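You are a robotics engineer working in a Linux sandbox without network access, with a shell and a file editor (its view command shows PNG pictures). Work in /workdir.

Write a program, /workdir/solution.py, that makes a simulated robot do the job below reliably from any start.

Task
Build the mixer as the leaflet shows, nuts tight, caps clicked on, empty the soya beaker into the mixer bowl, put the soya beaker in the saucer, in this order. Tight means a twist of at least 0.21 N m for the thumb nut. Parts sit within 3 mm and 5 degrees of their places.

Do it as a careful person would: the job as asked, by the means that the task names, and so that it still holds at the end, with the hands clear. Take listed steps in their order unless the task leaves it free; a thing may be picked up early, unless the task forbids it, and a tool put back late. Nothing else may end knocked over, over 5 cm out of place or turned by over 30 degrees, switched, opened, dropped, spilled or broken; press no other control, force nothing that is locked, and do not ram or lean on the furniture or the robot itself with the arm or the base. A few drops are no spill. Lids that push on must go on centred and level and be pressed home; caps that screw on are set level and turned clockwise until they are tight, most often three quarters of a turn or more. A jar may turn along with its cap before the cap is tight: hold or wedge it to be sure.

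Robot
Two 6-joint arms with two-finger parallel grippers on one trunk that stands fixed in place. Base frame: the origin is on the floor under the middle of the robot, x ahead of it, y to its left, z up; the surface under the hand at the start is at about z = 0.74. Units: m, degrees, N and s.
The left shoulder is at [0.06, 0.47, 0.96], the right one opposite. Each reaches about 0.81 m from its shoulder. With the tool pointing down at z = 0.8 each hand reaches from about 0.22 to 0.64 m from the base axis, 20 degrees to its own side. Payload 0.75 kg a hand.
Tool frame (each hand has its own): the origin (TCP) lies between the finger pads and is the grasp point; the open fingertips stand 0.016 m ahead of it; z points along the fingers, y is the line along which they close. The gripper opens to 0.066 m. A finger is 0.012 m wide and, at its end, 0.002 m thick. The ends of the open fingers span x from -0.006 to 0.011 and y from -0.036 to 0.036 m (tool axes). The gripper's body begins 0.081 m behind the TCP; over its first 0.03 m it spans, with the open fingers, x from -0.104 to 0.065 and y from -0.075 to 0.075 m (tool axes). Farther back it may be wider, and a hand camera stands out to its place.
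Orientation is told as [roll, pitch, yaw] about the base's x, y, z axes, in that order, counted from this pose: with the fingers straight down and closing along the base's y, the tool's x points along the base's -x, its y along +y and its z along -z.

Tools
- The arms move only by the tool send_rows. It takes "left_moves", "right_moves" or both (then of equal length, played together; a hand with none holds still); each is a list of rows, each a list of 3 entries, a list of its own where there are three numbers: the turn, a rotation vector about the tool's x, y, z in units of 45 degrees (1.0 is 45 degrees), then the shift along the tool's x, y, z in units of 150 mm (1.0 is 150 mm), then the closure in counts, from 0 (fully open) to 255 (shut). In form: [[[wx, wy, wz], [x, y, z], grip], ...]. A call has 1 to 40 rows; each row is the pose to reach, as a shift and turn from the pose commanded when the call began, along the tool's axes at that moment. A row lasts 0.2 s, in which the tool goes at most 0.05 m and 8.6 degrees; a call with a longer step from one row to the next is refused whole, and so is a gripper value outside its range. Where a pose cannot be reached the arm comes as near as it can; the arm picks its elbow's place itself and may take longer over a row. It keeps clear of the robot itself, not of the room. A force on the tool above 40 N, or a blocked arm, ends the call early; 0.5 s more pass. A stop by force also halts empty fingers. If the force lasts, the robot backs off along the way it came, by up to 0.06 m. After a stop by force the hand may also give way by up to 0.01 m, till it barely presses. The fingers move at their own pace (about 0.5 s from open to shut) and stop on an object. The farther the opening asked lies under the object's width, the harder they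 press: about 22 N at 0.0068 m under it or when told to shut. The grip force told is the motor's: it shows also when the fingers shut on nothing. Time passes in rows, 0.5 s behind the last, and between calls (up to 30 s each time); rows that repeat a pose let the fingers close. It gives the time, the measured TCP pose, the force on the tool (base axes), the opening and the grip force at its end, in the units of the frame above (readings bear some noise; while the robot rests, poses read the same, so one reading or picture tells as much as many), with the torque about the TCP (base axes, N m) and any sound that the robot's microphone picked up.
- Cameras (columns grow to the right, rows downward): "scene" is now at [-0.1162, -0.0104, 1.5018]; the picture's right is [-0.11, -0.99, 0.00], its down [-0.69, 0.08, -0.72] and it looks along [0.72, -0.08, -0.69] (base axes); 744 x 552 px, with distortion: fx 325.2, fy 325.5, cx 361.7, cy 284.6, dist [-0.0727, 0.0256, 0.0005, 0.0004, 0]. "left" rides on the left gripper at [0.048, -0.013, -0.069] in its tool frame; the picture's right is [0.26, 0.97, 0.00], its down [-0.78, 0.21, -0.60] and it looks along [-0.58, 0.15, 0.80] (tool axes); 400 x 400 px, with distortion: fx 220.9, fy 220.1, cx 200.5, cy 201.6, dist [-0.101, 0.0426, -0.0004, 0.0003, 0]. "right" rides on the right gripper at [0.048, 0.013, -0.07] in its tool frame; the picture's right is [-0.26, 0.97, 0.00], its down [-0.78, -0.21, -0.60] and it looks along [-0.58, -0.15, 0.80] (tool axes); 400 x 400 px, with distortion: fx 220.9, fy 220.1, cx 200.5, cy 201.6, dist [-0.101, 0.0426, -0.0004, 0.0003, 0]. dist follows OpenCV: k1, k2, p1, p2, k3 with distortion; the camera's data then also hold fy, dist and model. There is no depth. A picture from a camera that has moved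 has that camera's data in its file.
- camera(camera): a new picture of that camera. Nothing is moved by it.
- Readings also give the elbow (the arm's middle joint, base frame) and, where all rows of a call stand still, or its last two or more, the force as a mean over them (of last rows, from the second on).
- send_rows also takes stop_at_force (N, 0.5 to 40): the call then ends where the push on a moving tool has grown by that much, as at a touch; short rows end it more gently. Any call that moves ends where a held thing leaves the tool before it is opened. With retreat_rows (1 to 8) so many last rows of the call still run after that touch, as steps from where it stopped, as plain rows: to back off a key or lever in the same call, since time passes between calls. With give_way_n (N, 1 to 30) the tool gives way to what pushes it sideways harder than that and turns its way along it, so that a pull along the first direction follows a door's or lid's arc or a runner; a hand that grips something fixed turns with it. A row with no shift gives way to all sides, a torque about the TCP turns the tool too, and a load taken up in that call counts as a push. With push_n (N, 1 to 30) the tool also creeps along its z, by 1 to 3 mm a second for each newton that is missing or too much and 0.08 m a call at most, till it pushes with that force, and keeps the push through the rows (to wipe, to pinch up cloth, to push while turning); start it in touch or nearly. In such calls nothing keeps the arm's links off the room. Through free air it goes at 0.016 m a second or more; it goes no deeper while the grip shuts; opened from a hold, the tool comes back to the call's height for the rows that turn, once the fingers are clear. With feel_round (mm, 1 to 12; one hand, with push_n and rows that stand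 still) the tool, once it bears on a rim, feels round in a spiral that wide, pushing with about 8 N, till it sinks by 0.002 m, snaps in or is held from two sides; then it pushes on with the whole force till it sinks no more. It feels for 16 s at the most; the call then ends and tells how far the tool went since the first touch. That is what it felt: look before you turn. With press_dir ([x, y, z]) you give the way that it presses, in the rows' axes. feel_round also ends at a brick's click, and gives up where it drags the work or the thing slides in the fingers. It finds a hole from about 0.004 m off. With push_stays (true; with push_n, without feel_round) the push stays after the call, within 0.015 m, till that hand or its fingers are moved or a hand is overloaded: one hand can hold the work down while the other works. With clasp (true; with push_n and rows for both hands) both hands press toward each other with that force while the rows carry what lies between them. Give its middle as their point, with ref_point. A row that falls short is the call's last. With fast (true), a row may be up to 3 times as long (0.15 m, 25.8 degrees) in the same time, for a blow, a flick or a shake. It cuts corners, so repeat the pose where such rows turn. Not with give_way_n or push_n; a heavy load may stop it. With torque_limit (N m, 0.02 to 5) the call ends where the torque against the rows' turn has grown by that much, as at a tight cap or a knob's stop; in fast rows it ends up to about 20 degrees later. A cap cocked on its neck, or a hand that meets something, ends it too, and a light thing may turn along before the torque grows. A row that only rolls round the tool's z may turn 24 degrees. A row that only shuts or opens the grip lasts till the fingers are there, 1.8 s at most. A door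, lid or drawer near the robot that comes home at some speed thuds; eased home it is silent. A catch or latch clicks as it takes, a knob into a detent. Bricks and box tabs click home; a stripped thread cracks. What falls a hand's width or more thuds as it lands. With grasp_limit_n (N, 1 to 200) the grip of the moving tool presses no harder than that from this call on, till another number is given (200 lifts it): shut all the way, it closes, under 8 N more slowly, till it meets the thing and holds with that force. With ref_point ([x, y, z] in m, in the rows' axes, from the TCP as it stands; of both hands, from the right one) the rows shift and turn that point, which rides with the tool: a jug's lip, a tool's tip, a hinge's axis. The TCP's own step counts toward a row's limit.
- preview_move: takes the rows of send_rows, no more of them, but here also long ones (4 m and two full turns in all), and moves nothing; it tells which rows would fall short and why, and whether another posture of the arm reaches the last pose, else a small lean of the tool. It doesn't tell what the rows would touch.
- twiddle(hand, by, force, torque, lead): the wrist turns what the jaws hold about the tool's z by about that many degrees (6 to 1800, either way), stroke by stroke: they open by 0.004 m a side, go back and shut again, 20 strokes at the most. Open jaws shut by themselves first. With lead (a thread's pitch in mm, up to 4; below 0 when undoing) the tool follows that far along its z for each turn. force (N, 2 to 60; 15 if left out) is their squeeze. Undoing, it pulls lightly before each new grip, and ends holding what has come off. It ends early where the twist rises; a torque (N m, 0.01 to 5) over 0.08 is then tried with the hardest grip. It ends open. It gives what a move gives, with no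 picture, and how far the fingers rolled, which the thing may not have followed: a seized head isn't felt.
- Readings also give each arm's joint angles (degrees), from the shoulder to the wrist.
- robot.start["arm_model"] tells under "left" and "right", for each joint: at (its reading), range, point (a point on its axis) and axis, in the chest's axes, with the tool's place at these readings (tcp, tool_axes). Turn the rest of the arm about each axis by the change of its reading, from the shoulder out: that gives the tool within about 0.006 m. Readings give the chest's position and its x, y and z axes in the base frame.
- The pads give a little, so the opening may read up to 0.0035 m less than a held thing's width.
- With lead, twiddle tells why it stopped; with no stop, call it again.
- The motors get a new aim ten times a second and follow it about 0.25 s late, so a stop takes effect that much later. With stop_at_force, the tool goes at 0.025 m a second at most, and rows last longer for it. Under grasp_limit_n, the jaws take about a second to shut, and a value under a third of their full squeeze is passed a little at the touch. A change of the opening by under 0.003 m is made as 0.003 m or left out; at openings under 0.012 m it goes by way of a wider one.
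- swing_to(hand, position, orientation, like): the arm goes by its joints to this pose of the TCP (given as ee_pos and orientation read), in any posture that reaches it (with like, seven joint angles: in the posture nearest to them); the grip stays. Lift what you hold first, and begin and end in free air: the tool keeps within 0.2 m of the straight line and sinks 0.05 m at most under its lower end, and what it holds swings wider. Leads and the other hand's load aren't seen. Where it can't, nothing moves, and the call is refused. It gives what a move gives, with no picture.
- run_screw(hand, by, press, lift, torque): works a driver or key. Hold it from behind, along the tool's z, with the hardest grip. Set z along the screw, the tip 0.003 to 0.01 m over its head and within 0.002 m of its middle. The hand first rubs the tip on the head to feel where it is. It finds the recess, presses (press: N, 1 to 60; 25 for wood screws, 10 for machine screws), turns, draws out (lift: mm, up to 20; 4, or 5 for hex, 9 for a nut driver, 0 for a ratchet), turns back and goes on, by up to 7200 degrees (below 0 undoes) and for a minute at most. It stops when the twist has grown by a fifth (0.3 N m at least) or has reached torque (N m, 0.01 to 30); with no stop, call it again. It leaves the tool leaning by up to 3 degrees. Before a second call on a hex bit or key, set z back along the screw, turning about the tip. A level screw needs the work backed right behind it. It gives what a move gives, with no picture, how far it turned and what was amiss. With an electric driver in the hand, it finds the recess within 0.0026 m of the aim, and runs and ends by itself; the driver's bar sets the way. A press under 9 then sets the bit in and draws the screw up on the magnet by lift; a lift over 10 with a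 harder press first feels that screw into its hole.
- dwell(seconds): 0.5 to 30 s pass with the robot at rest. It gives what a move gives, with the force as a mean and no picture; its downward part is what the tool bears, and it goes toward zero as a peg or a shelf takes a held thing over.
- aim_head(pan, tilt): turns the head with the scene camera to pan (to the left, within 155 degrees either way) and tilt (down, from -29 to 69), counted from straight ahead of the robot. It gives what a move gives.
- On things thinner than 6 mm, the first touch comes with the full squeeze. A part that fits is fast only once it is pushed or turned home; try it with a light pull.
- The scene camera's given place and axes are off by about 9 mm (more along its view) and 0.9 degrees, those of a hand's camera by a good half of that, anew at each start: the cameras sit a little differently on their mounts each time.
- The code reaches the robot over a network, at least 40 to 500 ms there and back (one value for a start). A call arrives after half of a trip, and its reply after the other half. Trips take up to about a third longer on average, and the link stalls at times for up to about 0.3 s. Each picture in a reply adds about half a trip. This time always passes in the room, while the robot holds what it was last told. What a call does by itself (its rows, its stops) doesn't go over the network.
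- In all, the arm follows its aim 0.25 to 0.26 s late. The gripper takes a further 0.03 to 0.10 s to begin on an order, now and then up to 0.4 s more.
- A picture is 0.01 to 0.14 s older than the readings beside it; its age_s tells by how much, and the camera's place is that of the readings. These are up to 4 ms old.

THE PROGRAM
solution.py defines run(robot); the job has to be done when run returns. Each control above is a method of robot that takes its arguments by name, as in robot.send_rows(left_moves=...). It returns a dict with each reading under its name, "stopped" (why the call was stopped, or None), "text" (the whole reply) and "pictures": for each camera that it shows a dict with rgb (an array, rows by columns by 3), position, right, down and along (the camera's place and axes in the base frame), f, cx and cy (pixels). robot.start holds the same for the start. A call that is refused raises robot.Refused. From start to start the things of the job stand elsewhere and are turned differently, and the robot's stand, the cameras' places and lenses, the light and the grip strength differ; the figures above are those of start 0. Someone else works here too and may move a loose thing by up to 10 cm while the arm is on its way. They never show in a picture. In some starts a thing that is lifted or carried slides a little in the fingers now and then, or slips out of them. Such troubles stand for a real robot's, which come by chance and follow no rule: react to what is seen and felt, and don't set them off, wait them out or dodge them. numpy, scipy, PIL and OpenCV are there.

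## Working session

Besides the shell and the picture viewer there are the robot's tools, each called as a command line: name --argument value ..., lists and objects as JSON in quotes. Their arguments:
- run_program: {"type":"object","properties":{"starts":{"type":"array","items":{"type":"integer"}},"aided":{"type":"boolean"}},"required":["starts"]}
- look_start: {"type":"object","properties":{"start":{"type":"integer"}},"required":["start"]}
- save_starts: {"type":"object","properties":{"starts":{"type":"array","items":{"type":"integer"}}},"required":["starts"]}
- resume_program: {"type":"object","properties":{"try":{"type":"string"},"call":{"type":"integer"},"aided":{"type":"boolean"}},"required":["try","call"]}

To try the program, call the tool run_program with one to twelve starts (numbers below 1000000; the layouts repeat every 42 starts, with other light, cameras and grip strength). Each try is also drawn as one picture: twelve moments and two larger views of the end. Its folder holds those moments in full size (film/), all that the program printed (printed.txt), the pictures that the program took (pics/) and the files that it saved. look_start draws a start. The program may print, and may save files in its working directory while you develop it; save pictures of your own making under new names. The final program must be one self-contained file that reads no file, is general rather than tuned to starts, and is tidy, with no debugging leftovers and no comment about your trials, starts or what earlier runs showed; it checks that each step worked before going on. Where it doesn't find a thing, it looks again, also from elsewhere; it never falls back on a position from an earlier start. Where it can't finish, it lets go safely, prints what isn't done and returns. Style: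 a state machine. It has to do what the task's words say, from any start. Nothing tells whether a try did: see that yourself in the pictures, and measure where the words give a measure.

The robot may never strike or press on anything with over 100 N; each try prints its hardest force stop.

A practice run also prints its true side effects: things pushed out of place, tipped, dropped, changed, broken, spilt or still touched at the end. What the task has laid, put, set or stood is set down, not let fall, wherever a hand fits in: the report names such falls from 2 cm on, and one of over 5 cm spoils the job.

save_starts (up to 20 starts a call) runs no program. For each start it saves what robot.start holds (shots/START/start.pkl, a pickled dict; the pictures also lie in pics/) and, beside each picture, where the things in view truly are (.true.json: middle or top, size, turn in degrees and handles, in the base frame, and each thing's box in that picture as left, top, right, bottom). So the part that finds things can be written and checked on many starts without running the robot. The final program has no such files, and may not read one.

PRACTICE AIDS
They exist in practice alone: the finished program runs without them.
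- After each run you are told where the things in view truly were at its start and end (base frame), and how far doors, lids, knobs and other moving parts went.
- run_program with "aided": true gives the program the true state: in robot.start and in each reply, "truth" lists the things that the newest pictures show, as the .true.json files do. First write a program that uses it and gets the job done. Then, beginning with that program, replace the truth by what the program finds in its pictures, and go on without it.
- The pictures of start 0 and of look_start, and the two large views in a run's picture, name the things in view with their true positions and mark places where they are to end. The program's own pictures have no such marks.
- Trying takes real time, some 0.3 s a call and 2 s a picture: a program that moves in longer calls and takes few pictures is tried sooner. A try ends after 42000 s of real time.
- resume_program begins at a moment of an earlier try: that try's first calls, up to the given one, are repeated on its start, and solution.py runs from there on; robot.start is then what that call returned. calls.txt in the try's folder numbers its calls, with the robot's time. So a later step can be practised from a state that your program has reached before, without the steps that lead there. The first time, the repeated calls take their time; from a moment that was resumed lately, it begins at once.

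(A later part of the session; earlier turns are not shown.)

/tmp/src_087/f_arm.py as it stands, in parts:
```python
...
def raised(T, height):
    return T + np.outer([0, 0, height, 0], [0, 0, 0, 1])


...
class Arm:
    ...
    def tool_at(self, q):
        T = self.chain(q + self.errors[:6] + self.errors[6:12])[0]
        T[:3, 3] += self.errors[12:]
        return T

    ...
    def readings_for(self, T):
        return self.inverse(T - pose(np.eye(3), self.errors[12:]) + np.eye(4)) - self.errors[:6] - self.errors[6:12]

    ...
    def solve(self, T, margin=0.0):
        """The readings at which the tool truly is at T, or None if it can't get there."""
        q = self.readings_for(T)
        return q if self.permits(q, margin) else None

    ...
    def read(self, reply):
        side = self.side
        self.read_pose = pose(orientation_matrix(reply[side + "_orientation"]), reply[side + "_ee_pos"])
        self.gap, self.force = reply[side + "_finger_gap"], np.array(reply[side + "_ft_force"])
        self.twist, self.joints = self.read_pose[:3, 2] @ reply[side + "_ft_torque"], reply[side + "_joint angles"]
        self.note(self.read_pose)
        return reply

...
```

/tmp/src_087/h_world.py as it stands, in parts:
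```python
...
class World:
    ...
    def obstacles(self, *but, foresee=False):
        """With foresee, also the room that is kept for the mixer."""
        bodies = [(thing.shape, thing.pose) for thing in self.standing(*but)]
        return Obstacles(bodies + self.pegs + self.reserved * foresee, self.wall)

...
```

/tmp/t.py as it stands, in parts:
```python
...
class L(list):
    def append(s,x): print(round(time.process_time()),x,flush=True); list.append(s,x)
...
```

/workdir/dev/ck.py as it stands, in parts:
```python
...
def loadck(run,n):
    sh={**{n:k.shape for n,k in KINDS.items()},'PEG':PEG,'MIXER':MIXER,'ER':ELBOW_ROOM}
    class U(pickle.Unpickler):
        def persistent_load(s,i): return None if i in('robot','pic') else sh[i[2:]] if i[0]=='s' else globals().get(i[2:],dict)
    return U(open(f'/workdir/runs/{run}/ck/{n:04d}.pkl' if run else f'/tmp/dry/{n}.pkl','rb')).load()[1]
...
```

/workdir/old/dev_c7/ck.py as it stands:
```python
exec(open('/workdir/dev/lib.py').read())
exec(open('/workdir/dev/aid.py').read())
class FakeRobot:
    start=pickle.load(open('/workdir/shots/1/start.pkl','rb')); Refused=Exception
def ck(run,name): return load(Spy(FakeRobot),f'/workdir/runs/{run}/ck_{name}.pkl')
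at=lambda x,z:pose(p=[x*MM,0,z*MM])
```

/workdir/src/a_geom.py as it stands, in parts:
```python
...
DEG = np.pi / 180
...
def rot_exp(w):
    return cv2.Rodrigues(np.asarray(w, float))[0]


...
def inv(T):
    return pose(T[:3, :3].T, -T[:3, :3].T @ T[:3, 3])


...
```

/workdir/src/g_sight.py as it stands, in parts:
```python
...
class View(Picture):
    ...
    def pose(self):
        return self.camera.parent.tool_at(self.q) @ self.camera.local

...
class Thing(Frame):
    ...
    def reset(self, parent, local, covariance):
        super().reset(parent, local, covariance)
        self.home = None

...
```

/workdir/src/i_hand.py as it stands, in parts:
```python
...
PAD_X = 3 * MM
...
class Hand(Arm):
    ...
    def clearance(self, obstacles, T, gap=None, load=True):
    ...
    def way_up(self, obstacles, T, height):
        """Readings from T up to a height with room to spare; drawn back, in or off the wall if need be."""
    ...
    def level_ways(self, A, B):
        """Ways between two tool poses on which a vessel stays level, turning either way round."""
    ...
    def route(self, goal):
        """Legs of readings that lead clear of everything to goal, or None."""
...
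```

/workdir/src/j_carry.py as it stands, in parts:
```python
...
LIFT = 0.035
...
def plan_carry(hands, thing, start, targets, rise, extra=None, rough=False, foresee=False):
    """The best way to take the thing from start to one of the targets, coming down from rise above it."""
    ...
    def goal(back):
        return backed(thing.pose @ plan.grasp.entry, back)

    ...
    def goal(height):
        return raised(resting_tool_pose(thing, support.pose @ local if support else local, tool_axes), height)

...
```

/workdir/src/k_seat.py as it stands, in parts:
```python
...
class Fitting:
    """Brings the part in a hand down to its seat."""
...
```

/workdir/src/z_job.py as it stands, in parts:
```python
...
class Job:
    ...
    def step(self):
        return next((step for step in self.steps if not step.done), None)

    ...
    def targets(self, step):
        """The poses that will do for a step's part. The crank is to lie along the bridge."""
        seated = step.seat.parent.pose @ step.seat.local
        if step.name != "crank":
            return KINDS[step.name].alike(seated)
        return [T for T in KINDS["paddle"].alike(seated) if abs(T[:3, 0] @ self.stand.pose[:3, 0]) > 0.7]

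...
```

```bash
cd /workdir && cat src/j_carry.py
```

```text
# ---------------------------------------------------------------------------
# Carrying: choosing a grasp that suits both ends of the way, picking up, setting down
# ---------------------------------------------------------------------------

Plan = namedtuple("Plan", "cost hand grasp opening back target")
LIFT = 0.035
HOVER = 4 * MM
HOPELESS = 25.0
SAUCER_FLOOR = 4.5 * MM


def meets_table(T):
    """A quick test of tool poses: whether the gripper's body, its camera or a fingertip would be in the table."""
    corners = np.array([(-108, 80, -76), (-108, -80, -76), (72, 80, -76), (72, -80, -76), (72, 0, -60), (9, 0, 16)])
    return (T[..., 2, :3] @ corners.T).min(-1) * MM + T[..., 2, 3] < TABLE_Z - 2 * MM


def carrying_costs(hand, ways, start, targets, rise, finesse, extra=None):
    """How awkward it is for the arm to go with each grasp (rows) from start to each target (columns).
    extra gives a further cost for the tool's poses at the targets."""
    at_start = start @ np.array([way.entry for way in ways])
    cost = (0.5 * hand.strain(at_start) + 0.1 * hand.strain(raised(at_start, LIFT)) + 0.3 * hand.view_cost(at_start) +
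            [0.3 * (way.lean / 45) ** 2 + 0.5 * way.pinch.rough for way in ways])
    costs, good = np.full((len(ways), len(targets)), np.inf), np.flatnonzero(np.isfinite(cost) & ~meets_table(at_start))
    for some in np.array_split(good, len(good) * len(targets) // 50000 + 1):
        at_end = targets[None] @ np.array([way.held for way in ways])[some, None]
        roll = hand.readings_for(at_end)[..., 5] - hand.readings_for(at_start[some])[:, None, 5]
        costs[some] = cost[some, None] + 0.05 * np.abs(roll) + finesse * (
            0.5 * hand.strain(at_end) + 0.5 * hand.strain(raised(at_end, rise)) + hand.view_cost(at_end) +
            2 * (1 + at_end[..., 2, 2])) + (extra(at_end) if extra else 0) + np.where(meets_table(at_end), np.inf, 0)
    return costs


def exit_room(hand, around, T, pinch, rise):
    """How near the hand comes to other things as it comes down to T, opens and draws back."""
    opening = min(pinch.width + 8 * MM, hand.OPENING)
    poses = [raised(T, height) for height in (0, rise / 2, rise)] + [backed(T, 0.025)]
    return min(hand.clearance(around, P, opening, False) for P in poses)


def carries_level(hand, A, B):
    """Whether the hand can get from A to B, high over the table, without tipping what it holds."""
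    def top(T, height, pull):
        return pose(T[:3, :3], np.r_[T[:2, 3] + unit(hand.shoulder[:2] - T[:2, 3]) * pull, height])

    return any(any(hand.level_ways(top(A, height, pull), top(B, height, pull)))
               for height in (0.98, 1.05) for pull in (0, 0.04))


def plan_carry(hands, thing, start, targets, rise, extra=None, rough=False, foresee=False):
    """The best way to take the thing from start to one of the targets, coming down from rise above it."""
    world, targets, ways = thing.world, np.array(targets), list(grasps(thing.kind, start, rough))
    if not ways:
        return None
    costs = np.array([carrying_costs(hand, ways, start, targets, rise, 0.4 if rough else 1, extra) for hand in hands])
    costs += 1.5 * np.array([[thing.failures(start[:3, :3] @ way.entry[:3, :3])] for way in ways])
    apart = [thing] if thing.loose else [thing, world["paddle"]]  # its shaft leans with what hangs on it
    around, near_start = world.obstacles(thing), world.obstacles(*apart, foresee=foresee)
    everything = world.obstacles(*apart, foresee=foresee)
    everything.add(thing.shape, start)
    entries, exits, best = {}, {}, None
    for h, i, j in zip(*np.unravel_index(np.argsort(costs, None)[:np.isfinite(costs).sum()], costs.shape)):
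        hand, way, cost = hands[h], ways[i], costs[h, i, j]
        if best and cost > best.cost or len(exits) > 500:
            break
        if (h, i) not in entries:
            entries[h, i] = hand.access(start @ way.entry, way.pinch, near_start, everything)
        if entries[h, i]:
            end = raised(targets[j] @ way.held, 2 * MM * rough)
            key = h, way.pinch.width, np.round(end, 2).tobytes()
            if key not in exits:
                exits[key] = exit_room(hand, around, end, way.pinch, rise)
            opening, back, side = entries[h, i]
            cost += 4 * soft(side, 4.5 * MM, MM) + 0.3 * soft(opening - way.pinch.width, 0.02, 0)
            cost += 0.3 * soft(exits[key], 6 * MM, 0)
            cost += 6 * soft(exits[key], 9 * MM, 0) * (thing.name == "bowl")  # its rim may lie askew in the fingers
            if exits[key] > 0.3 * MM and (not best or cost < best.cost) and (
                    not thing.kind.vessel or carries_level(hand, start @ way.held, end)):
                best = Plan(cost, hand, way, opening, back, targets[j])
    return best


def free_spots(thing, R, room_map, shoulder, most):
    """Poses, with their costs, in which the thing may be put aside, turned by R."""
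    shape, xy = thing.shape, CELLS[::3, ::3].reshape(-1, 2)
    footprint = (shape.cloud[::max(1, len(shape.cloud) // 60)] - shape.centre) @ R[:2].T
    room = read_map(room_map, xy[:, None] + footprint).min(1)
    reach = np.linalg.norm(xy - shoulder[:2], axis=1)
    costs = 0.5 * ((reach - 0.42) / 0.12) ** 2 + 2 * soft(room, 0.05, 0.012) ** 2 + soft(xy[:, 0], 0.32, 0.26)
    costs[(room < 0.012) | (xy[:, 0] < 0.27) | (reach > 0.72)] = np.inf
    for _ in range(most):
        k = costs.argmin()
        if np.isfinite(costs[k]):
            yield costs[k], resting_pose(shape, R, xy[k], TABLE_Z)
            costs[np.linalg.norm(xy - xy[k], axis=1) < 0.06] = np.inf


def ways_to_rest(thing):
    """Upright, and on its side as well unless it stands upright now; in every heading that matters.
    A thing that leans or stands on its head need only be tipped so far that it settles by itself."""
    kind, upright = thing.kind, thing.pose[2, 2]
    turns = [rot_z(yaw * DEG) for yaw in range(0, round(kind.period / DEG) or 1, 15)]
    if kind.topples and upright < 0.9:
        tipped = rot_y((16 if upright > 0.5 else 90 if upright > -0.7 else 102) * DEG)
        turns += [rot_z(yaw * DEG) @ tipped for yaw in range(0, 360, 30)]
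    return turns


def plan_turning(hands, thing, room_map, uprights):
    """A way to lay a fallen thing where it can be stood up, which is easiest across the line from a shoulder."""
    shoulder = min((hand.shoulder for hand in hands), key=lambda shoulder: norm(shoulder - thing.middle))
    spots = [(cost + abs(T[:2, 2] @ unit((shoulder - T[:3, 3])[:2])), T) for yaw in range(15, 360, 30)
             for cost, T in free_spots(thing, rot_z(yaw * DEG) @ thing.pose[:3, :3], room_map, shoulder, 8)]
    for _, T in sorted(spots, key=first):
        onward = plan_carry(hands, thing, T, uprights, LIFT, rough=True)
        plan = onward and onward.cost < 4 and plan_carry(hands, thing, thing.pose, [T], LIFT, rough=True)
        if plan:
            return plan._replace(cost=HOPELESS)
    return None


def plan_staging(hands, thing, finisher, targets, rise, extra=None):
    """The best way to put the thing where it is handier for the finishing hand to take it on to the targets.
    The plan's cost is that of both ways."""
    room_map, targets, spots = thing.world.room_map(thing), np.array(targets), []
    for R in ways_to_rest(thing):
        ways = list(grasps(thing.kind, settled(thing, pose(R))))
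        most = 60 if not thing.kind.period and R[2, 2] > 0.99 else 8
        for cost, T in free_spots(thing, R, room_map, finisher.shoulder, most):
            some = targets[::1 if extra else 1 + len(targets) // 12]
            onward = carrying_costs(finisher, ways, settled(thing, T), some, rise, 1, extra).min()
            spots.append([cost + min(onward, HOPELESS - 5 * T[2, 2]), T, cost, False])
    for _ in range(12):
        spots = sorted(spots, key=first)[:150]
        poses = [(T, spot) for spot in spots for T in thing.kind.alike(spot[1])]
        plan = spots and plan_carry(hands, thing, thing.pose, [T for T, _ in poses], LIFT,
                                    lambda _: np.array([spot[0] for _, spot in poses]), rough=True)
        if not plan:
            return plan_turning(hands, thing, room_map, [T for T, _ in poses]) if spots and thing.fallen else None
        spot = next(spot for T, spot in poses if (T == plan.target).all())
        if spot[3]:
            break
        onward = plan_carry([finisher], thing, settled(thing, spot[1]), targets, rise, extra, foresee=True)
        cost = spot[2] + (onward.cost if onward else HOPELESS - 5 * spot[1][2, 2])
        plan, worse = plan._replace(cost=plan.cost + cost - spot[0]), cost > spot[0] + 0.7
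        spot[0], spot[3] = cost, True
        if not worse:
            break
    return plan


def remoteness(hands, point):
    """How far a point lies too far out, or too close to the trunk, for an easy grasp."""
    return max(min(norm((point - hand.shoulder)[:2]) for hand in hands) - 0.62, 0.28 - point[0], 0)


def plan_drag(hands, thing):
    """A way to drag a thing toward the wrist, in from afar or out from beside the stand:
    pinched anyhow, or the bridge by shut fingers in its hub."""
    world, hooked, options = thing.world, thing.name == "bridge", []
    around, everything = world.obstacles(thing), world.obstacles()

    def trouble(point):
        return remoteness(hands, point) + 0.6 * max(0, 0.1 - plate_distance(world["stand"].pose, point))

    points = np.unique([pinch.point for pinch in thing.kind.pinches[:1 if hooked else None]], axis=0)
    for point, yaw, lean in itertools.product(apply(thing.pose, points), ALL_ROUND, (15, 30, 38, 44, 48, -15, -30)):
        R = rot_z(yaw * DEG) @ rot_y(-lean * DEG) @ TOOL_DOWN
        T = pose(R, point - R @ [PAD_X, 0, 10 * MM])
        T = raised(T, world.floor_at(thing.middle) + 2.5 * MM - apply(T, hand_shape(0).corners)[:, 2].min())
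        for hand, length in itertools.product(hands, (0.02, 0.04, 0.07)):
            shift = np.r_[-unit(R[:2, 2]) * length, 0, 0, 0, 0]
            gain = trouble(thing.middle) - trouble(thing.middle + shift[:3])
            gain = max(gain, remoteness(hands, thing.middle) - remoteness(hands, thing.middle + shift[:3]))
            if gain > 0.01 and hand.solve(T, -DEG) is not None and hand.solve(nudged(T, shift), DEG) is not None:
                cost = np.abs(hand.readings_for(T)[[1, 5]]) @ [2, 0.1] + length - 20 * gain
                options += [(cost - 20 * gap, hand, T, shift, gap) for gap in ([0] if hooked else [0.06, 0.042])]
    for cost, hand, T, shift, opening in sorted(options, key=first):
        ways = [(nudged(T, shift * s), raised(nudged(thing.pose, shift * s), 4 * MM)) for s in (0.3, 0.6, 1)]
        if (hand.clearance(around if hooked else everything, T, opening) > MM and
                hand.solve(backed(T, 0.04)) is not None and
                all(min(hand.clearance(around, P, opening), around.clearance(thing.shape, Q)) > MM for P, Q in ways)):
            entry = inv(thing.pose) @ T
            return Plan(cost, hand, Grasp(entry, entry, None, 0), opening, 0.04, nudged(thing.pose, shift))
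    return None


def drag(thing, plan):
    """Drags the thing along the table. It may turn in the fingers, so it has to be found anew."""
    hand, shift = plan.hand, np.r_[(plan.target - thing.pose)[:2, 3], 0, 0, 0, 0]
    reach_for(thing, plan)
    hand.set_grip(0, 2)
    thing.reset(thing.estimator, plan.target, variances(10, 10))
    thing.known = thing.examined = False
    hand.move(nudged(hand.pose, shift), 0.006)
    hand.set_grip(plan.opening, 2)
    hand.withdraw()


def reach_for(thing, plan):
    """Brings the fingers round the thing, looking at it twice on the way."""
    hand, planned = plan.hand, thing.pose

    def goal(back):
        return backed(thing.pose @ plan.grasp.entry, back)

    def confirm():
        seen = hand.look(thing, others=2) or hand.look(thing, others=0)
        if not seen or norm(thing.pose[:3, 3] - planned[:3, 3]) > 12 * MM:
            thing.known = not thing.loose
            raise Setback("the %s is not where it was seen" % thing.name)
        if thing.loose and end_evidence(hand.view, thing, inv(hand.view.pose) @ thing.pose) < -0.9:
            thing.local = thing.local @ pose(UPSIDE_DOWN, 2 * thing.shape.centre)
            raise Setback("the %s is the other way round" % thing.name)

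    hand.set_grip(plan.opening)
    hand.travel(goal(plan.back))
    confirm()
    hand.settle(goal(plan.back), across=2.5 * MM, along=8 * MM, lean=3 * DEG, tries=2)
    hand.move(goal(0.018))
    hand.check()
    confirm()
    hand.settle(goal(0.018), across=1.2 * MM, along=5 * MM, lean=1.5 * DEG, tries=3)
    thing.failed.append(goal(0)[:3, :3])
    hand.move(goal(0), 0.01)
    hand.check()
    if (hand.pose - goal(0))[2, 3] > 6 * MM:
        thing.examined = False
        raise Setback("the fingers are held up at the %s" % thing.name)
    hand.settle(goal(0), across=1.2 * MM, along=1.0 * MM, lean=1.5 * DEG, tries=3)
    hand.check()


def take_hold(thing, plan):
    reach_for(thing, plan)
    plan.hand.take(thing, plan.grasp)
    thing.failed.clear()


def pick_up(thing, plan):
    hand, world, start = plan.hand, thing.world, thing.pose
    take_hold(thing, plan)
    if thing.name == "sleeve" and start[2, 2] > 0.9 and start[2, 3] > TABLE_Z + 4 * MM:
        world.pegs.append((PEG, start))
    for other in world.standing():
        if other.loose and leaning(other.pose) > 5 * DEG:
            other.examined = False
    hand.lift(LIFT)
    hand.check()
    hand.look(thing, others=1)


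def resting_tool_pose(thing, target, tool_axes):
    """The tool's pose, near the planned turn tool_axes, that holds the thing as it would rest at target."""
    R = target[:3, :3] if thing.kind.period else tool_axes @ thing.local[:3, :3]
    R = rot_between(R[:, 2], target[:3, 2]) @ R
    return pose(R, apply(target, thing.shape.centre) - R @ thing.shape.centre) @ inv(thing.local)


def set_down(hand, target, tool_axes, support=None):
    """Lowers what the hand holds till it rests at target, lets go and draws back."""
    thing, around = hand.held, [support] if support else []
    local = inv(support.pose) @ target if support else target

    def goal(height):
        return raised(resting_tool_pose(thing, support.pose @ local if support else local, tool_axes), height)

    hand.travel(goal(LIFT))
    if not hand.look(*around, thing) and support and support.missed:
        support.known = False
        raise Setback("the %s is not where it was seen" % support.name)
    hand.move(goal(HOVER + 2 * MM), 0.01)
    hand.check()
    foot = apply(thing.local, thing.shape.centre)
    hand.settle(goal(0), foot, across=2 * MM, along=3 * MM, lean=1.5 * DEG, tries=3, hover=HOVER + 2 * MM)
    for _ in range(3):
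        aim = min(apply(hand.pose, foot)[2], apply(goal(0), foot)[2]) - 6 * MM
        hand.dip(foot, apply(hand.pose, foot)[2] - aim)
        hand.check()
        if apply(hand.pose, foot)[2] > aim + 2.5 * MM:
            break
    hand.relax()
    hand.let_go()
    thing.reset(thing.estimator, raised(settled(thing, thing.pose), SAUCER_FLOOR * bool(support)),
                variances([2.5, 2.5, 0.2 + bool(support)], [0.05, 0.05, 3]))
    hand.withdraw()
    thing.known = hand.look(thing)
    thing.examined = thing.known and target[2, 2] > 0.99


def put_aside(hand):
    """Sets what the hand holds on a free spot: upright if that can be done, else the way up that it was taken."""
    thing, world = hand.held, hand.world
    room_map, obstacles, options = world.room_map(), world.obstacles(), []
    taken = settled(thing, hand.taken_at)[:3, :3]
    rests = [taken, rot_between(taken[:, 2], UP) @ taken] if abs(taken[2, 2]) < 0.5 else [taken]
    for yaw, rest in itertools.product(range(0, 360, 20), rests):
        R = rot_z(yaw * DEG) @ rest
        for cost, target in free_spots(thing, R, room_map, hand.shoulder, 12):
            T = target @ inv(thing.local)
            options.append((cost + hand.strain(T) + hand.strain(raised(T, LIFT)) - R[2, 2], target, T))
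    options = sorted((option for option in options if option[0] < np.inf), key=first)
    for overhang, (_, target, T) in itertools.product((3 * MM, 12 * MM), options):
        if exit_room(hand, obstacles, raised(T, overhang), hand.pinch, LIFT) > 0 and hand.route(raised(T, LIFT)):
            return set_down(hand, target, T[:3, :3])
    raise Setback("there is no free spot for the %s" % thing.name)
```

```bash
cd /workdir && sed -n 1,215p src/k_seat.py; cat dev/ck.py; ls runs/089_start315/ck | sed -n 60,90p | tr '\n' ' '
```

```text
# ---------------------------------------------------------------------------
# Fitting a held part onto a pin or into a hole, tightening nuts, pressing caps home
# ---------------------------------------------------------------------------

# Where a part belongs: its pose on a parent, the height over that pose at which it first has to
# find its way in, the height from which it comes down, and how high it may stay when let go.
Seat = namedtuple("Seat", "parent local entry rise proud")

SEARCH = [np.zeros(3)] * 2 + [rot_z(a * DEG)[:, 0] * r * MM for r, turns in
                              ((1.4, (0, 180, 60, 240, 120, 300)), (0, (0,)), (2.5, range(30, 1100, 135)),
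                               (3.4, range(0, 1080, 108)))
                              for a in turns]
BRIDGE_TURNS = np.radians([0, 0.55, -0.55, 1.1, -1.1])
CRANK_DROOP = pose(rot_y(7.5 * DEG), UP * 1.6 * MM)  # its end sinks to the bridge till the shaft cap is on
PITCH = 1.25 * MM
LEAST_TWIST = 0.21 + 0.08  # what makes a nut tight, and what the wrist's friction adds to the reading
AMPLE_TWIST = 0.38  # beyond this the pads walk off the nut


class Fitting:
    """Brings the part in a hand down to its seat."""

    def __init__(self, hand, seat, plan):
        self.hand, self.seat, self.thing = hand, seat, hand.held
        turn = heading((inv(seat.parent.pose) @ plan.target)[:, 0])
        self.local = seat.local @ pose(rot_z(turn - wrap(turn, 90 * DEG)))
        self.tool_axes = (plan.target @ plan.grasp.held)[:3, :3]
        self.offset, self.swing, self.rattles = np.zeros(3), 0.0, 0

    @property
    def foot(self):
        return self.thing.local[:3, 3]

    @property
    def place(self):
        """Where the part is, counted from its seat."""
        return (inv(self.seat.parent.pose @ self.local) @ self.thing.pose)[:3, 3]

    @property
    def height(self):
        return self.place[2]

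    @property
    def engaged(self):
        """Whether the part is already on its pin or in its hole."""
        if self.thing.name == "bridge":
            return norm(self.place[:2]) < 4.5 * MM and abs(self.height) < 0.3 * self.seat.entry
        return norm(self.place[:2]) < 4 * MM and self.height < self.seat.entry - 3 * MM

    def height_at(self, q):
        """The part's height at other readings of the arm."""
        return self.height + (apply(self.hand.tool_at(q), self.foot) - apply(self.hand.pose, self.foot))[2]

    def goal(self, height):
        """The tool's pose that holds the part in line with its seat, at a height over it."""
        seated = self.seat.parent.pose @ self.local
        R = rot_z(self.swing) @ seated[:3, :3] if self.thing.kind.period else self.tool_axes @ self.thing.local[:3, :3]
        R = rot_between(R[:, 2], seated[:3, 2]) @ R
        return pose(R, apply(seated, UP * height) + self.offset) @ inv(self.thing.local)

    def look(self):
        return self.hand.look(self.seat.parent, self.thing, others=6 if self.thing.name == "bridge" else 4)

    def lift_off(self):
        """Takes a part that is caught beside its seat straight up, levelling it on the way."""
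        T = self.thing.pose
        level = pose(rot_between(T[:3, 2], UP) @ T[:3, :3], T[:3, 3] - UP * self.height)
        for height in (self.height + 8 * MM, self.seat.rise + 0.01):
            self.hand.move(raised(level, height) @ inv(self.thing.local), 0.008, contact=True)
            self.hand.check()
        self.look()

    def approach(self):
        """Comes in by way of places from which the camera sees past the part to its seat."""
        hand, seat = self.hand, self.seat
        if norm(self.place[:2]) < 0.025 and self.height < seat.rise:
            self.lift_off()
        above = self.goal(seat.rise + 0.02)
        ways = [seat.parent.pose[:3, 1] * side for side in (1.2, -1.2)] if self.thing.name == "bridge" else [
            unit(above[:3, 0] * [-1, -1, 0])]
        for way in ways:
            aside = nudged(above, np.r_[way * 0.025, 0, 0, 0])
            roomy = hand.solve(aside) is not None and hand.clearance(hand.world.obstacles(), aside) > 8 * MM
            if roomy and hand.route(aside):
                hand.travel(aside)
                self.look()
        hand.travel(self.goal(seat.rise + 0.02))
        self.look()
        hand.move(self.goal(seat.rise + 0.006))
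        hand.check()
        self.look()
        if seat.rise > seat.entry + MM:
            hand.settle(self.goal(seat.rise + HOVER), self.foot, across=1.2 * MM, tries=3)
            hand.move(self.goal(seat.entry + HOVER), 0.008, contact=True)
            hand.check()
            self.look()

    def find_way_in(self):
        """Pecks on and then around where the entry is seen, until the part sinks in. The shaft cap's way in
        is too short to tell by eye, so it first feels for the pin's top."""
        feeler = [self.tool_axes[:, 1] * [1, 1, 0] * 4.5 * MM] * (self.thing.name == "shaft cap")
        search, middle, touches, swings = iter(feeler + SEARCH), np.zeros(3), [], iter(BRIDGE_TURNS)
        for count in range(len(SEARCH)):
            self.offset = middle + next(search)
            rim = np.median([self.height_at(q) for q in touches] or [self.seat.entry])
            self.peck(rim)
            if self.height > max(rim - (4.2 if touches else 7.5) * MM, 1.8 * MM):
                touches += [self.hand.q] * (self.thing.name != "bowl")  # the bowl gives too much in the fingers
                self.hand.dip(self.foot, -HOVER)
                if count % 2 == 0:
                    self.look()
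                continue
            self.offset = middle + 0.8 * (self.offset - middle)
            if self.thing.name != "bridge" or self.on_both_posts():
                return True
            search, middle = iter(SEARCH), self.back_out(next(swings, 0))
        return False

    def peck(self, rim):
        """Hovers over the rim and dips. Where the part gives way, the hand follows up."""
        hand, turn = self.hand, 0.2 * DEG if self.thing.name == "bridge" else DEG
        hand.settle(self.goal(max(rim, self.seat.entry)), self.foot, across=0.7 * MM, turn=turn, tries=4, hover=HOVER)
        hand.dip(self.foot, self.height - rim + 7 * MM)
        hand.check()
        if max(rim - 8 * MM, 1.8 * MM) < self.height < rim - 1.2 * MM:
            hand.dip(self.foot, min(self.height - rim + 16 * MM, 10 * MM))
            hand.check()

    def on_both_posts(self):
        """Whether the bridge goes on down. With one end up on its post, it stops half way."""
        self.sink()
        if self.height < 0.43 * self.seat.entry:
            self.work_down()
        return self.engaged

    def back_out(self, swing):
        """Lifts the bridge off the one post that it has found. Returns the offset at which it finds that post
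        again when it is swung by an angle."""
        self.thing.loosen(variances(0, [0, 3, 1]))
        self.look()
        seated = self.seat.parent.pose @ self.local
        ends = np.outer([1, -1], [POST_X * MM, 0, 0])
        end = min(ends, key=lambda end: norm(apply(self.thing.pose, end) - apply(seated, end)))
        found = apply(self.thing.pose, end) - seated[:3, 3]
        self.hand.move(self.goal(self.seat.entry + HOVER + 2 * MM), 0.004, contact=True)
        self.hand.check()
        self.thing.loosen(variances(0, [0, 1.5, 1]))
        self.look()
        self.swing = swing
        return (found - rot_z(swing) @ seated[:3, :3] @ end) * [1, 1, 0]

    def sink(self):
        """Goes on down till the part is home or something stops it."""
        hand, proud = self.hand, self.seat.proud
        while self.height > proud + 6 * MM:
            aim = max(self.height - 20 * MM, proud)
            hand.move(self.goal(aim), 0.008, contact=True)
            hand.check()
            if self.height > aim + 4 * MM:
                break
        for push in (5 * MM, 10 * MM):
            hand.dip(self.foot, np.clip(self.height - proud + 2 * MM, 0, 5 * MM) + push)
            hand.check()
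            if self.height < proud:
                break
        hand.relax()

    def rattle(self, reach, turn, bearing=6 * MM):
        """Bears lightly on the part and sways it to and fro through the middle of its play."""
        hand, path = self.hand, []
        goal = self.goal(self.height - bearing)
        foot = apply(goal, self.foot)
        for k in range(25):
            sway = rot_z(k * 10 * DEG + self.rattles)[:, 0] * reach * np.sin(k * np.pi / 3)
            R = rot_z(turn * np.sin(k * np.pi / 4))
            path.append(hand.readings_for(pose(R, foot - R @ foot + sway) @ goal))
        self.rattles += 1
        hand.follow(path, contact=True)
        hand.check()

    def straighten(self):
        """Looks how the part has given way in the fingers, eases off and sets it in line again."""
        self.thing.loosen(9 * self.thing.slack())
        self.look()
        self.hand.move(self.goal(self.height + 2 * MM), 0.004, contact=True)
        self.hand.check()

    def work_down(self):
        """Works the part down past every ledge on its way. True if it gets home."""
        for count in range(6):
            self.sink()
            if self.height < self.seat.proud + 0.5 * MM:
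                return True
            if count % 2:
                self.straighten()
            self.rattle(6 * MM, 2.5 * DEG * bool(self.thing.kind.period))
        return False

    def turn_along(self, stand):
        """Turns the part, and the shaft with it, till it lies along the stand."""
        self.look()
        turn = wrap(heading(stand.pose[:, 0]) - heading(self.thing.pose[:, 0]), np.pi)
        if abs(turn) > 1.5 * DEG:
            self.seat.parent.local = self.seat.parent.local @ pose(rot_z(turn))
            self.seat.parent.loosen(variances(0, [0, 0, 3]))
            self.hand.move(self.hand.pose @ self.thing.local @ pose(rot_z(turn)) @ inv(self.thing.local), contact=True)

    def let_go(self):
        """Leaves the part on its parent, draws back and looks at it."""
        hand, thing, seat = self.hand, self.thing, self.seat
        height = max(self.height, 0)
        hand.let_go()
        R = self.local[:3, :3] if thing.kind.period else np.eye(3)
        local, doubt = pose(R, seat.local[:3, 3] + UP * height / 2), 0.4
        if thing.name == "crank":
exec(open('/workdir/dev/lib.py').read())
def loadck(run,n):
    sh={**{n:k.shape for n,k in KINDS.items()},'PEG':PEG,'MIXER':MIXER,'ER':ELBOW_ROOM}
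    class U(pickle.Unpickler):
        def persistent_load(s,i): return None if i in('robot','pic') else sh[i[2:]] if i[0]=='s' else globals().get(i[2:],dict)
    return U(open(f'/workdir/runs/{run}/ck/{n:04d}.pkl' if run else f'/tmp/dry/{n}.pkl','rb')).load()[1]
import json,glob
def views_of(run,job,n0,n1):
    """Views of the looks with n0<=n<=n1, for the job of a checkpoint."""
    L=pickle.load(open(f'/workdir/runs/{run}/looks.pkl','rb')); keys={l['key']:l for l in L if n0<=l['n']<=n1}; out=[]
    files=sorted(glob.glob(f'/workdir/runs/{run}/pics/*.png'),key=lambda f:int(f.split('/')[-1].split('_')[0]))
    for f in files:
        rgb=cv2.imread(f)[:,:,::-1].copy(); l=keys.pop(int(blur(rgb.astype(np.float32),0.6).astype(np.int64).sum()),None)
        if l:
            d=json.load(open(f[:-3]+'json')); d['rgb']=rgb; h=job.left if l['side']=='left' else job.right
            h.gap=l['gap']; h.q=None; v=View(h.camera,d); v.balance(l['tc']); v.n=l['n']; out.append(v)
        if not keys: break
    return out
```

```bash
cd /workdir && ls runs/089_start315/ck | tr '\n' ' ' | cut -c1-400; cat > t69.py <<'E'
exec(open('/workdir/dev/ck.py').read())
job=loadck('089_start315',585)
h=job.left; step=job.step; f=Fitting(h,step.seat,job.plan)
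G=f.goal(step.seat.rise+0.02)
print('q goal',np.degrees(h.readings_for(G)).round(1), h.solve(G) is not None)
P=raised(job.plan.target@job.plan.grasp.held,step.seat.rise+0.02)
print('q plan',np.degrees(h.readings_for(P)).round(1))
print('q now',np.degrees(h.q).round(1))
ob=h.world.obstacles()
print('clear',h.clearance(ob,G),h.clearance(ob,h.pose))
for height in np.arange(min(h.pose[2,3],G[2,3]),1.16,0.025):
    up=h.way_up(ob,h.pose,height); down=h.way_up(ob,G,height)
    ways=list(h.level_ways(h.tool_at(up[-1]),h.tool_at(down[-1]))) if up and down else []
    print(round(height,3),bool(up),bool(down),[round(min(h.clearance(ob,h.tool_at(q)) for q in w)*1e3) for w in ways], np.degrees(down[-1]).round() if down else '', round(h.clearance(ob,pose(G[:3,:3],np.r_[G[:2,3],height]))*1e3,1))
E
python t69.py
```

```text
0039.pkl 0045.pkl 0052.pkl 0073.pkl 0098.pkl 0120.pkl 0144.pkl 0166.pkl 0186.pkl 0204.pkl 0223.pkl 0246.pkl 0268.pkl 0279.pkl 0286.pkl 0305.pkl 0324.pkl 0344.pkl 0364.pkl 0374.pkl 0381.pkl 0399.pkl 0419.pkl 0438.pkl 0457.pkl 0476.pkl 0496.pkl 0515.pkl 0532.pkl 0552.pkl 0573.pkl 0597.pkl 0631.pkl 0684.pkl 0727.pkl 0785.pkl 0826.pkl 0862.pkl 0891.pkl 1005.pkl 1055.pkl 1178.pkl 1229.pkl 1259.pkl 1310Traceback (most recent call last):
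  File "/workdir/t69.py", line 2, in <module>
    job=loadck('089_start315',585)
  File "<string>", line 6, in loadck
FileNotFoundError: [Errno 2] No such file or directory: '/workdir/runs/089_start315/ck/0585.pkl'
```

```bash
cd /workdir && grep -n "in hand" dev/aid.py; cat > t69.py <<'E'
exec(open('/workdir/dev/ck.py').read())
job=loadck('089_start315',573)
h=job.left; step=job.step; t=job.world['bowl']
plan=plan_carry(job.hands,t,t.pose,job.targets(step),step.seat.rise+0.02)
print(plan.cost,plan.hand.side)
S=t.pose@plan.grasp.held
P=raised(plan.target@plan.grasp.held,step.seat.rise+0.02)
print('q start',np.degrees(h.readings_for(S)).round(1))
print('q plan',np.degrees(h.readings_for(P)).round(1))
h.q=h.readings_for(raised(S,LIFT)); h.gap=0.003; h.held=t; h.pinch=plan.grasp.pinch
rng=np.random.default_rng(0)
for k in range(12):
    turn=np.radians([-3.8,-1.1,3.4]) if k==0 else rng.normal(size=3)*3*DEG
    pt=np.array([PAD_X,0,h.pinch.depth])
    t.reset(h,pose(rot_exp(turn),pt-rot_exp(turn)@pt)@inv(plan.grasp.held),np.eye(6)*1e-8)
    f=Fitting(h,step.seat,plan)
    G=f.goal(step.seat.rise+0.02)
    ob=h.world.obstacles()
    r=h.route(G) if h.solve(G) is not None else None
    print(np.degrees(turn).round(1),'q goal',np.degrees(h.readings_for(G)).round(1), h.solve(G) is not None,bool(r),'clear',round(h.clearance(ob,G)*1e3,1))
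    if not r and k<4:
      for height in np.arange(min(h.pose[2,3],G[2,3]),1.16,0.025):
        up=h.way_up(ob,h.pose,height); down=h.way_up(ob,G,height)
        ways=list(h.level_ways(h.tool_at(up[-1]),h.tool_at(down[-1]))) if up and down else []
        print('   ',round(height,3),bool(up),bool(down),[round(min(h.clearance(ob,h.tool_at(q)) for q in w)*1e3) for w in ways], np.degrees(down[-1]).round() if down else '', round(h.clearance(ob,pose(G[:3,:3],np.r_[G[:2,3],height]))*1e3,1))
E
python t69.py; sed -n 1,110p src/l_walk.py
```

```text
61:    log('  pick',thing.name,plan.hand.side,'cost %.1f lean %d w %.0f'%(plan.cost,plan.grasp.lean,plan.grasp.pinch.width*1e3),thing.middle*1e3,'->',plan.target[:3,3]*1e3); old(thing,plan); log('   gap %.1f'%(plan.hand.gap*1e3),'in hand',(thing.local-inv(plan.grasp.held))[:3,3]*1e3,'turn',pose_gap(thing.local,inv(plan.grasp.held))[3:]/DEG)
0.4776578270486292 left
q start [-23.8  32.4  95.7  16.7  44.7  25.4]
q plan [-52.3  56.8  40.5  -6.7  69.5 113.5]
[-3.8 -1.1  3.4] q goal [-52.5  63.6  26.3  -4.7  80.1 112.3] True True clear 27.2
[ 0.4 -0.4  1.9] q goal [-52.   56.8  40.5  -7.1  69.2 113.9] True True clear 27.5
[ 0.3 -1.6  1.1] q goal [-52.5  56.1  41.9  -5.6  67.9 113.3] True True clear 27.5
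[ 3.9  2.8 -2.1] q goal [-51.5  53.2  48.3 -11.1  62.7 116.1] True True clear 26.8
[-3.8 -1.9  0.1] q goal [-53.3  61.3  31.   -3.2  77.2 111.6] True True clear 26.2
[-7.  -0.7 -3.7] q goal [-54.1  70.9  11.4  -2.2  90.3 110.3] False False clear 25.2
[-2.2 -1.6 -0.9] q goal [-53.3  58.5  36.7  -3.8  72.8 111.9] True True clear 25.5
[ 1.2  3.1 -0.4] q goal [-51.4  56.5  41.3 -10.3  69.1 115. ] True True clear 27.5
[ 4.1 -2.   1.1] q goal [-52.1  52.3  50.1  -7.4  60.  114.9] True True clear 27.5
[ 2.7  0.3 -2.2] q goal [-52.4  53.4  47.6  -7.8  63.2 114.3] True True clear 25.3
[-2.8 -1.4  0.7] q goal [-52.9  60.1  33.5  -4.3  75.2 112.2] True True clear 26.8
[-3.  -0.6 -0.5] q goal [-53.   60.5  32.7  -4.6  76.  112. ] True True clear 26.9
# ---------------------------------------------------------------------------
# Walking the stand, by its posts, to where the right hand can work on it from straight above
# ---------------------------------------------------------------------------

# The stand is heavy, but a pull across one post swings it easily about the other, and a slanting pull also
# makes that other one creep after. A swing is told by the pulled post's end (1 or -1), the turn, the creep
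# as a share of the arc, and the stand's places (x, y, heading) on the way.
Swing = namedtuple("Swing", "end turn creep places")
POST = POST_X * MM
PLATE = np.array([0.145, 0.075])
SWINGS = np.array([(end, sense * turn * DEG, creep) for end in (1, -1) for sense in (1, -1)
                   for turn, creep in ((6, 0), (11, 0), (17, 0), (24, 0), (32, 0), (41, 0), (17, 0.35), (32, 0.35))])
BULK, IMMOVABLE = {"bridge": 3, "bowl": 4}, 1e3  # what it costs, in swings, to move a thing out of the way


def along(angles):
    return np.stack([np.cos(angles), np.sin(angles)], -1)


def place_of(T):
    return np.r_[T[:2, 3], heading(T[:, 0])]


def pose_at(place):
    return pose(rot_z(place[2]), np.r_[place[:2], TABLE_Z])


def post_at(places, end):
    return places[..., :2] + POST * along(places[..., 2]) * np.asarray(end)[..., None]


def swung(place, end, turn, creep):
    end, turn = np.asarray(end)[..., None], np.asarray(turn)[..., None]
    crept = 2 * POST * np.abs(turn) * np.asarray(creep)[..., None] * along(place[2] + turn[..., 0] / 2)
    middle = place[:2] + end * (crept + POST * (along(place[2] + turn[..., 0]) - along(place[2])))
    return np.concatenate([middle, place[2] + turn], -1)


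def pull_heading(place, swing):
    """The way in which the post has to be pulled at a place."""
    return place[2] + np.pi * (swing.end < 0) + np.sign(swing.turn) * (np.pi / 2 - np.arctan(2 * swing.creep))


def swing_made(place, end, shift):
    """The turn and the creep that go with a shift of the pulled post."""
    spoke = 2 * POST * end * along(place[2])
    gained = norm(spoke + shift) / norm(spoke)
    turn = wrap(heading(spoke + shift) - heading(spoke)) * (1 + gained) / 2
    return turn, (gained - 1) / max(abs(turn), 2 * DEG)


def plate_distances(places, points):
    """How far the points lie outside the stand's plate, for each of its places."""
    off, axis = points - places[..., None, :2], along(places[..., None, 2])
    beyond = np.abs(np.stack([(off * axis).sum(-1), (off * axis[..., ::-1] * [-1, 1]).sum(-1)], -1)) - PLATE
    return np.linalg.norm(np.maximum(beyond, 0), axis=-1)


def plate_distance(T, point):
    """How far a point lies outside the plate of a stand at T."""
    return plate_distances(place_of(T), point[None, :2])[0]


def unhandiness(places, left, right):
    """How badly places suit the work: both posts are for the right hand, the middle for the left as well.
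    But first of all the posts have to leave the way of the wrist to a far part that they block."""
    posts = post_at(places[..., None, :], [1, -1])
    reach = np.linalg.norm(posts - right.shoulder[:2], axis=-1)
    across = np.linalg.norm(places[..., :2] - left.shoulder[:2], axis=-1, keepdims=True)
    excess = [(reach - 0.515) / 0.03, (reach - 0.54) / 0.008, (0.31 - posts[..., 0]) / 0.02, (across - 0.68) / 0.04]
    for thing in right.world.blocked[:1]:
        inward = unit(min((hand.shoulder[:2] - thing.middle[:2] for hand in (left, right)), key=norm))
        excess = [0.1 * term for term in excess] + [
            (0.13 - np.linalg.norm(posts - thing.middle[:2] - back * inward, axis=-1)) / 0.01 for back in (0.08, 0.18)]
    return sum((np.maximum(term, 0) ** 2).sum(-1) for term in excess)


def pull_costs(hand, places, end):
    """How awkward it is to pull a post at these places; an arm reaches less far for a pull along itself."""
    posts = post_at(places, end)
    off = posts - hand.shoulder[:2]
    radial = np.abs((unit(off) * along(places[..., 2] + np.pi / 2)).sum(-1))
    beyond = np.linalg.norm(off, axis=-1) - (0.72 - 0.07 * soft(radial, 0.5, 1))
    return np.where((beyond < 0) & (posts[..., 0] > 0.27), soft(beyond, -0.06, 0), np.inf)


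def ground_plan(thing):
    """A few points that cover, seen from above, as much of a thing as the stand could meet."""
    points = apply(thing.pose, thing.shape.cloud)
    points = points[points[:, 2] < TABLE_Z + 0.14, :2]
    return points[np.unique(np.round(points / 0.02), axis=0, return_index=True)[1]].astype(np.float32)


def swings_from(hands, stand, place):
    """The swings that can be made from a place, each with its cost and a guess at the cost still to come."""
    end, turn, creep = SWINGS.T
    places = np.stack([swung(place, end, turn * share, creep) for share in (0, 0.25, 0.5, 0.75, 1)], 1)
    costs = 1 + 0.5 * np.abs(turn) + (6 + 3 * stand.stubborn) * creep
    costs += np.min([pull_costs(hand, places, end[:, None]).max(1) for hand in hands], 0)
    front = places[:, -1, 0] - np.abs(along(places[:, -1, 2])) @ PLATE
    to_come = 2 * np.log1p(unhandiness(places[:, -1], *hands))
    return [(Swing(*SWINGS[k], places[k]), costs[k], to_come[k])
            for k in np.flatnonzero(np.isfinite(costs) & (front > stand.world.table[0, 0] + 0.01))]


def plan_walks(hands, stand):
    """A beam search for walks; best first, as their cost, their swings and the things that have to make way."""
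    start, things = place_of(stand.pose), [thing for thing in stand.world.standing(stand) if thing.loose]
    outlines = [ground_plan(thing) for thing in things]
    bother = np.array([BULK.get(thing.name, 1.5) if thing.kind.pinches else IMMOVABLE for thing in things])
```

```bash
cd /workdir && python - <<'E'
import glob,re
for f in sorted(glob.glob('runs/0[78]*_start*/dev.log')):
    if f<'runs/079': continue
    L=open(f).read().splitlines(); out=[]; on=False; pe=0
    for i,l in enumerate(L):
        if 'pick bowl' in l and ('754' in l.split('->')[1] or '753' in l.split('->')[1] or '755' in l.split('->')[1]):
            out.append('| '+l.split()[3][0]+' '+re.sub(r'\s+',' ',l.split('->')[1])[:16]+' '+re.sub(r'\s+',' ',L[i+1].split('turn')[-1])[:22]); on=True; pe=0
        elif on and 'peck' in l: pe+=1
        elif on and 'let go' in l: out.append('pecks %d'%pe)
        elif on and ('SETBACK' in l or '!!' in l): out.append(l[14:45])
        elif on and 'fit the paddle' in l: break
    print(f[5:18],' '.join(out)[:330])
E
```

```text
079_start136/ | l  [ 444.3 -139.1   [-0.9 -4.5 1.7] pecks 1
079_start42/d | l  [ 451.8 -110.4   [ 2.2 -0.7 1.7] pecks 1
079_start43/d | l  [ 399.6 -101.9   [ 2.3 2. -1.6] pecks 12
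079_start44/d | l  [ 415.3 -144.2   [-1.3 -1.6 -0.6] pecks 2
079_start49/d | l  [390.3 -82. 754  [ 2.8 3.5 -0.7] pecks 21
079_start69/d | l  [ 394.2 -118.3   [ 1.2 -0.2 -0.1] pecks 1
081_start171/ | l  [ 403.8 -100.8   [ 0.8 3.6 -0.1] pecks 2
081_start174/ | l  [ 416.4 -153.8   [ 1. 1.1 -1.3] pecks 1
081_start176/ | l  [ 405.8 -109. 7  158 look bowl:False 0 the bowl is not where it was se | l  [ 405.8 -109.1   [ 0.7 -0.3 4.6] pecks 1
081_start177/ | l  [ 452.1 -141.1   [ 1. -0.1 0.6] pecks 4
081_start179/ | l  [ 431.5 -130. 7  191 look bowl:False 0 pecks 1 the bowl is not home check_seat pecks 2 the bowl is not home check_seat pecks 3
081_start180/ | l  [ 400.5 -152.7   132 look paddle:False pecks 1
083_start174/ | l  [ 418.9 -157.9   [ 0.1 -0.9 -0.8] pecks 1
083_start181/ | l  [ 417.4 -124.7   [-0.1 2.9 3.2] pecks 1
083_start182/ | l  [ 413.9 -105.3   [ 1.2 2.5 -2.7] pecks 8
083_start183/ | l  [394.5 -87.6 75  [-2.9 -2.8 -2.2] pecks 7
083_start185/ | l  [ 413.1 -116.1   [ 0.8 -0.2 -0.8] pecks 1
083_start186/ | l  [ 424.8 -167.6   [ 3.4 -0.9 -1.2] pecks 1
084_start188/ | l  [ 439.4 -131.9   [0.2 0.9 3. ] w 4 (left hand): the force on t w 3 (left hand): the force on t w 6 (left hand): the force on t w 4 (left hand): the force on t pecks 14
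084_start190/ | l  [ 411.6 -142.5   247 look bowl:False 0 pecks 6 the bowl is not home check_seat pecks 7 the bowl is not home check_seat pecks 8
084_start191/ | l  [ 428.2 -108.1   137 look bowl:False 0 pecks 1
084_start192/ | l  [ 456.6 -118.4   [-2.9 -1. 2.6] pecks 2
084_start193/ | l  [ 412.1 -107.8   [ 0.4 -0.5 0.9] pecks 3
084_start196/ | l  [ 406.1 -127.5   [0.8 1.5 2.7] pecks 1
085_start191/ 
086_start197/ | l  [ 392.1 -157.6   [0.5 1.3 1.4] pecks 1
086_start198/ | l  [ 386.9 -115.3   239 look bowl:False 0 the bowl is not where it was se | l  [ 387.7 -114.1   [-1.8 -1. -2.5] pecks 1
086_start200/ | l  [ 357.5 -129.4   [0. 2.7 1.6] pecks 18
086_start201/ | l  [363.5 -83.3 75  [ 0.4 -0.4 0.8] pecks 1
086_start202/ | l  [ 447.3 -115.4   [ 1. 1.2 -0.2] pecks 1
086_start203/ | l  [ 409.2 -115.5   [ 0. -3.5 -4.4] pecks 1
087_start200/ | r  [ 491.2 -167.9   [-0.8 -0.2 -1.1] pecks 1
087_start204/ | l  [ 391. -101.7 7  [2.6 2.7 2.3] pecks 6
087_start205/ | l  [ 414.1 -132.8   155 look stand:False  pecks 1
087_start206/ | l  [ 407.2 -124. 7  [-3.3 -3.4 0.4] pecks 1 the bowl is not home check_seat pecks 2
087_start207/ | l  [ 411.5 -123. 7  [-5.3 -2.9 0.3] pecks 4
087_start208/ | l  [ 414.6 -116.9   [-1.6 3.8 0.2] pecks 1 the bowl is not home check_seat pecks 2
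089_start310/ | l  [ 448.4 -122. 7  [ 0.7 -1.8 -1.5] pecks 1
089_start313/ | l  [ 424. -141. 75  [-2.3 -4.8 -1.4] pecks 3
089_start315/ | l  [ 452.6 -121. 7  [-3.8 -1.1 3.4] no clear way for the left hand  | l  [ 452.9 -120.8   [-2. -1.8 -1.6] pecks 2
```

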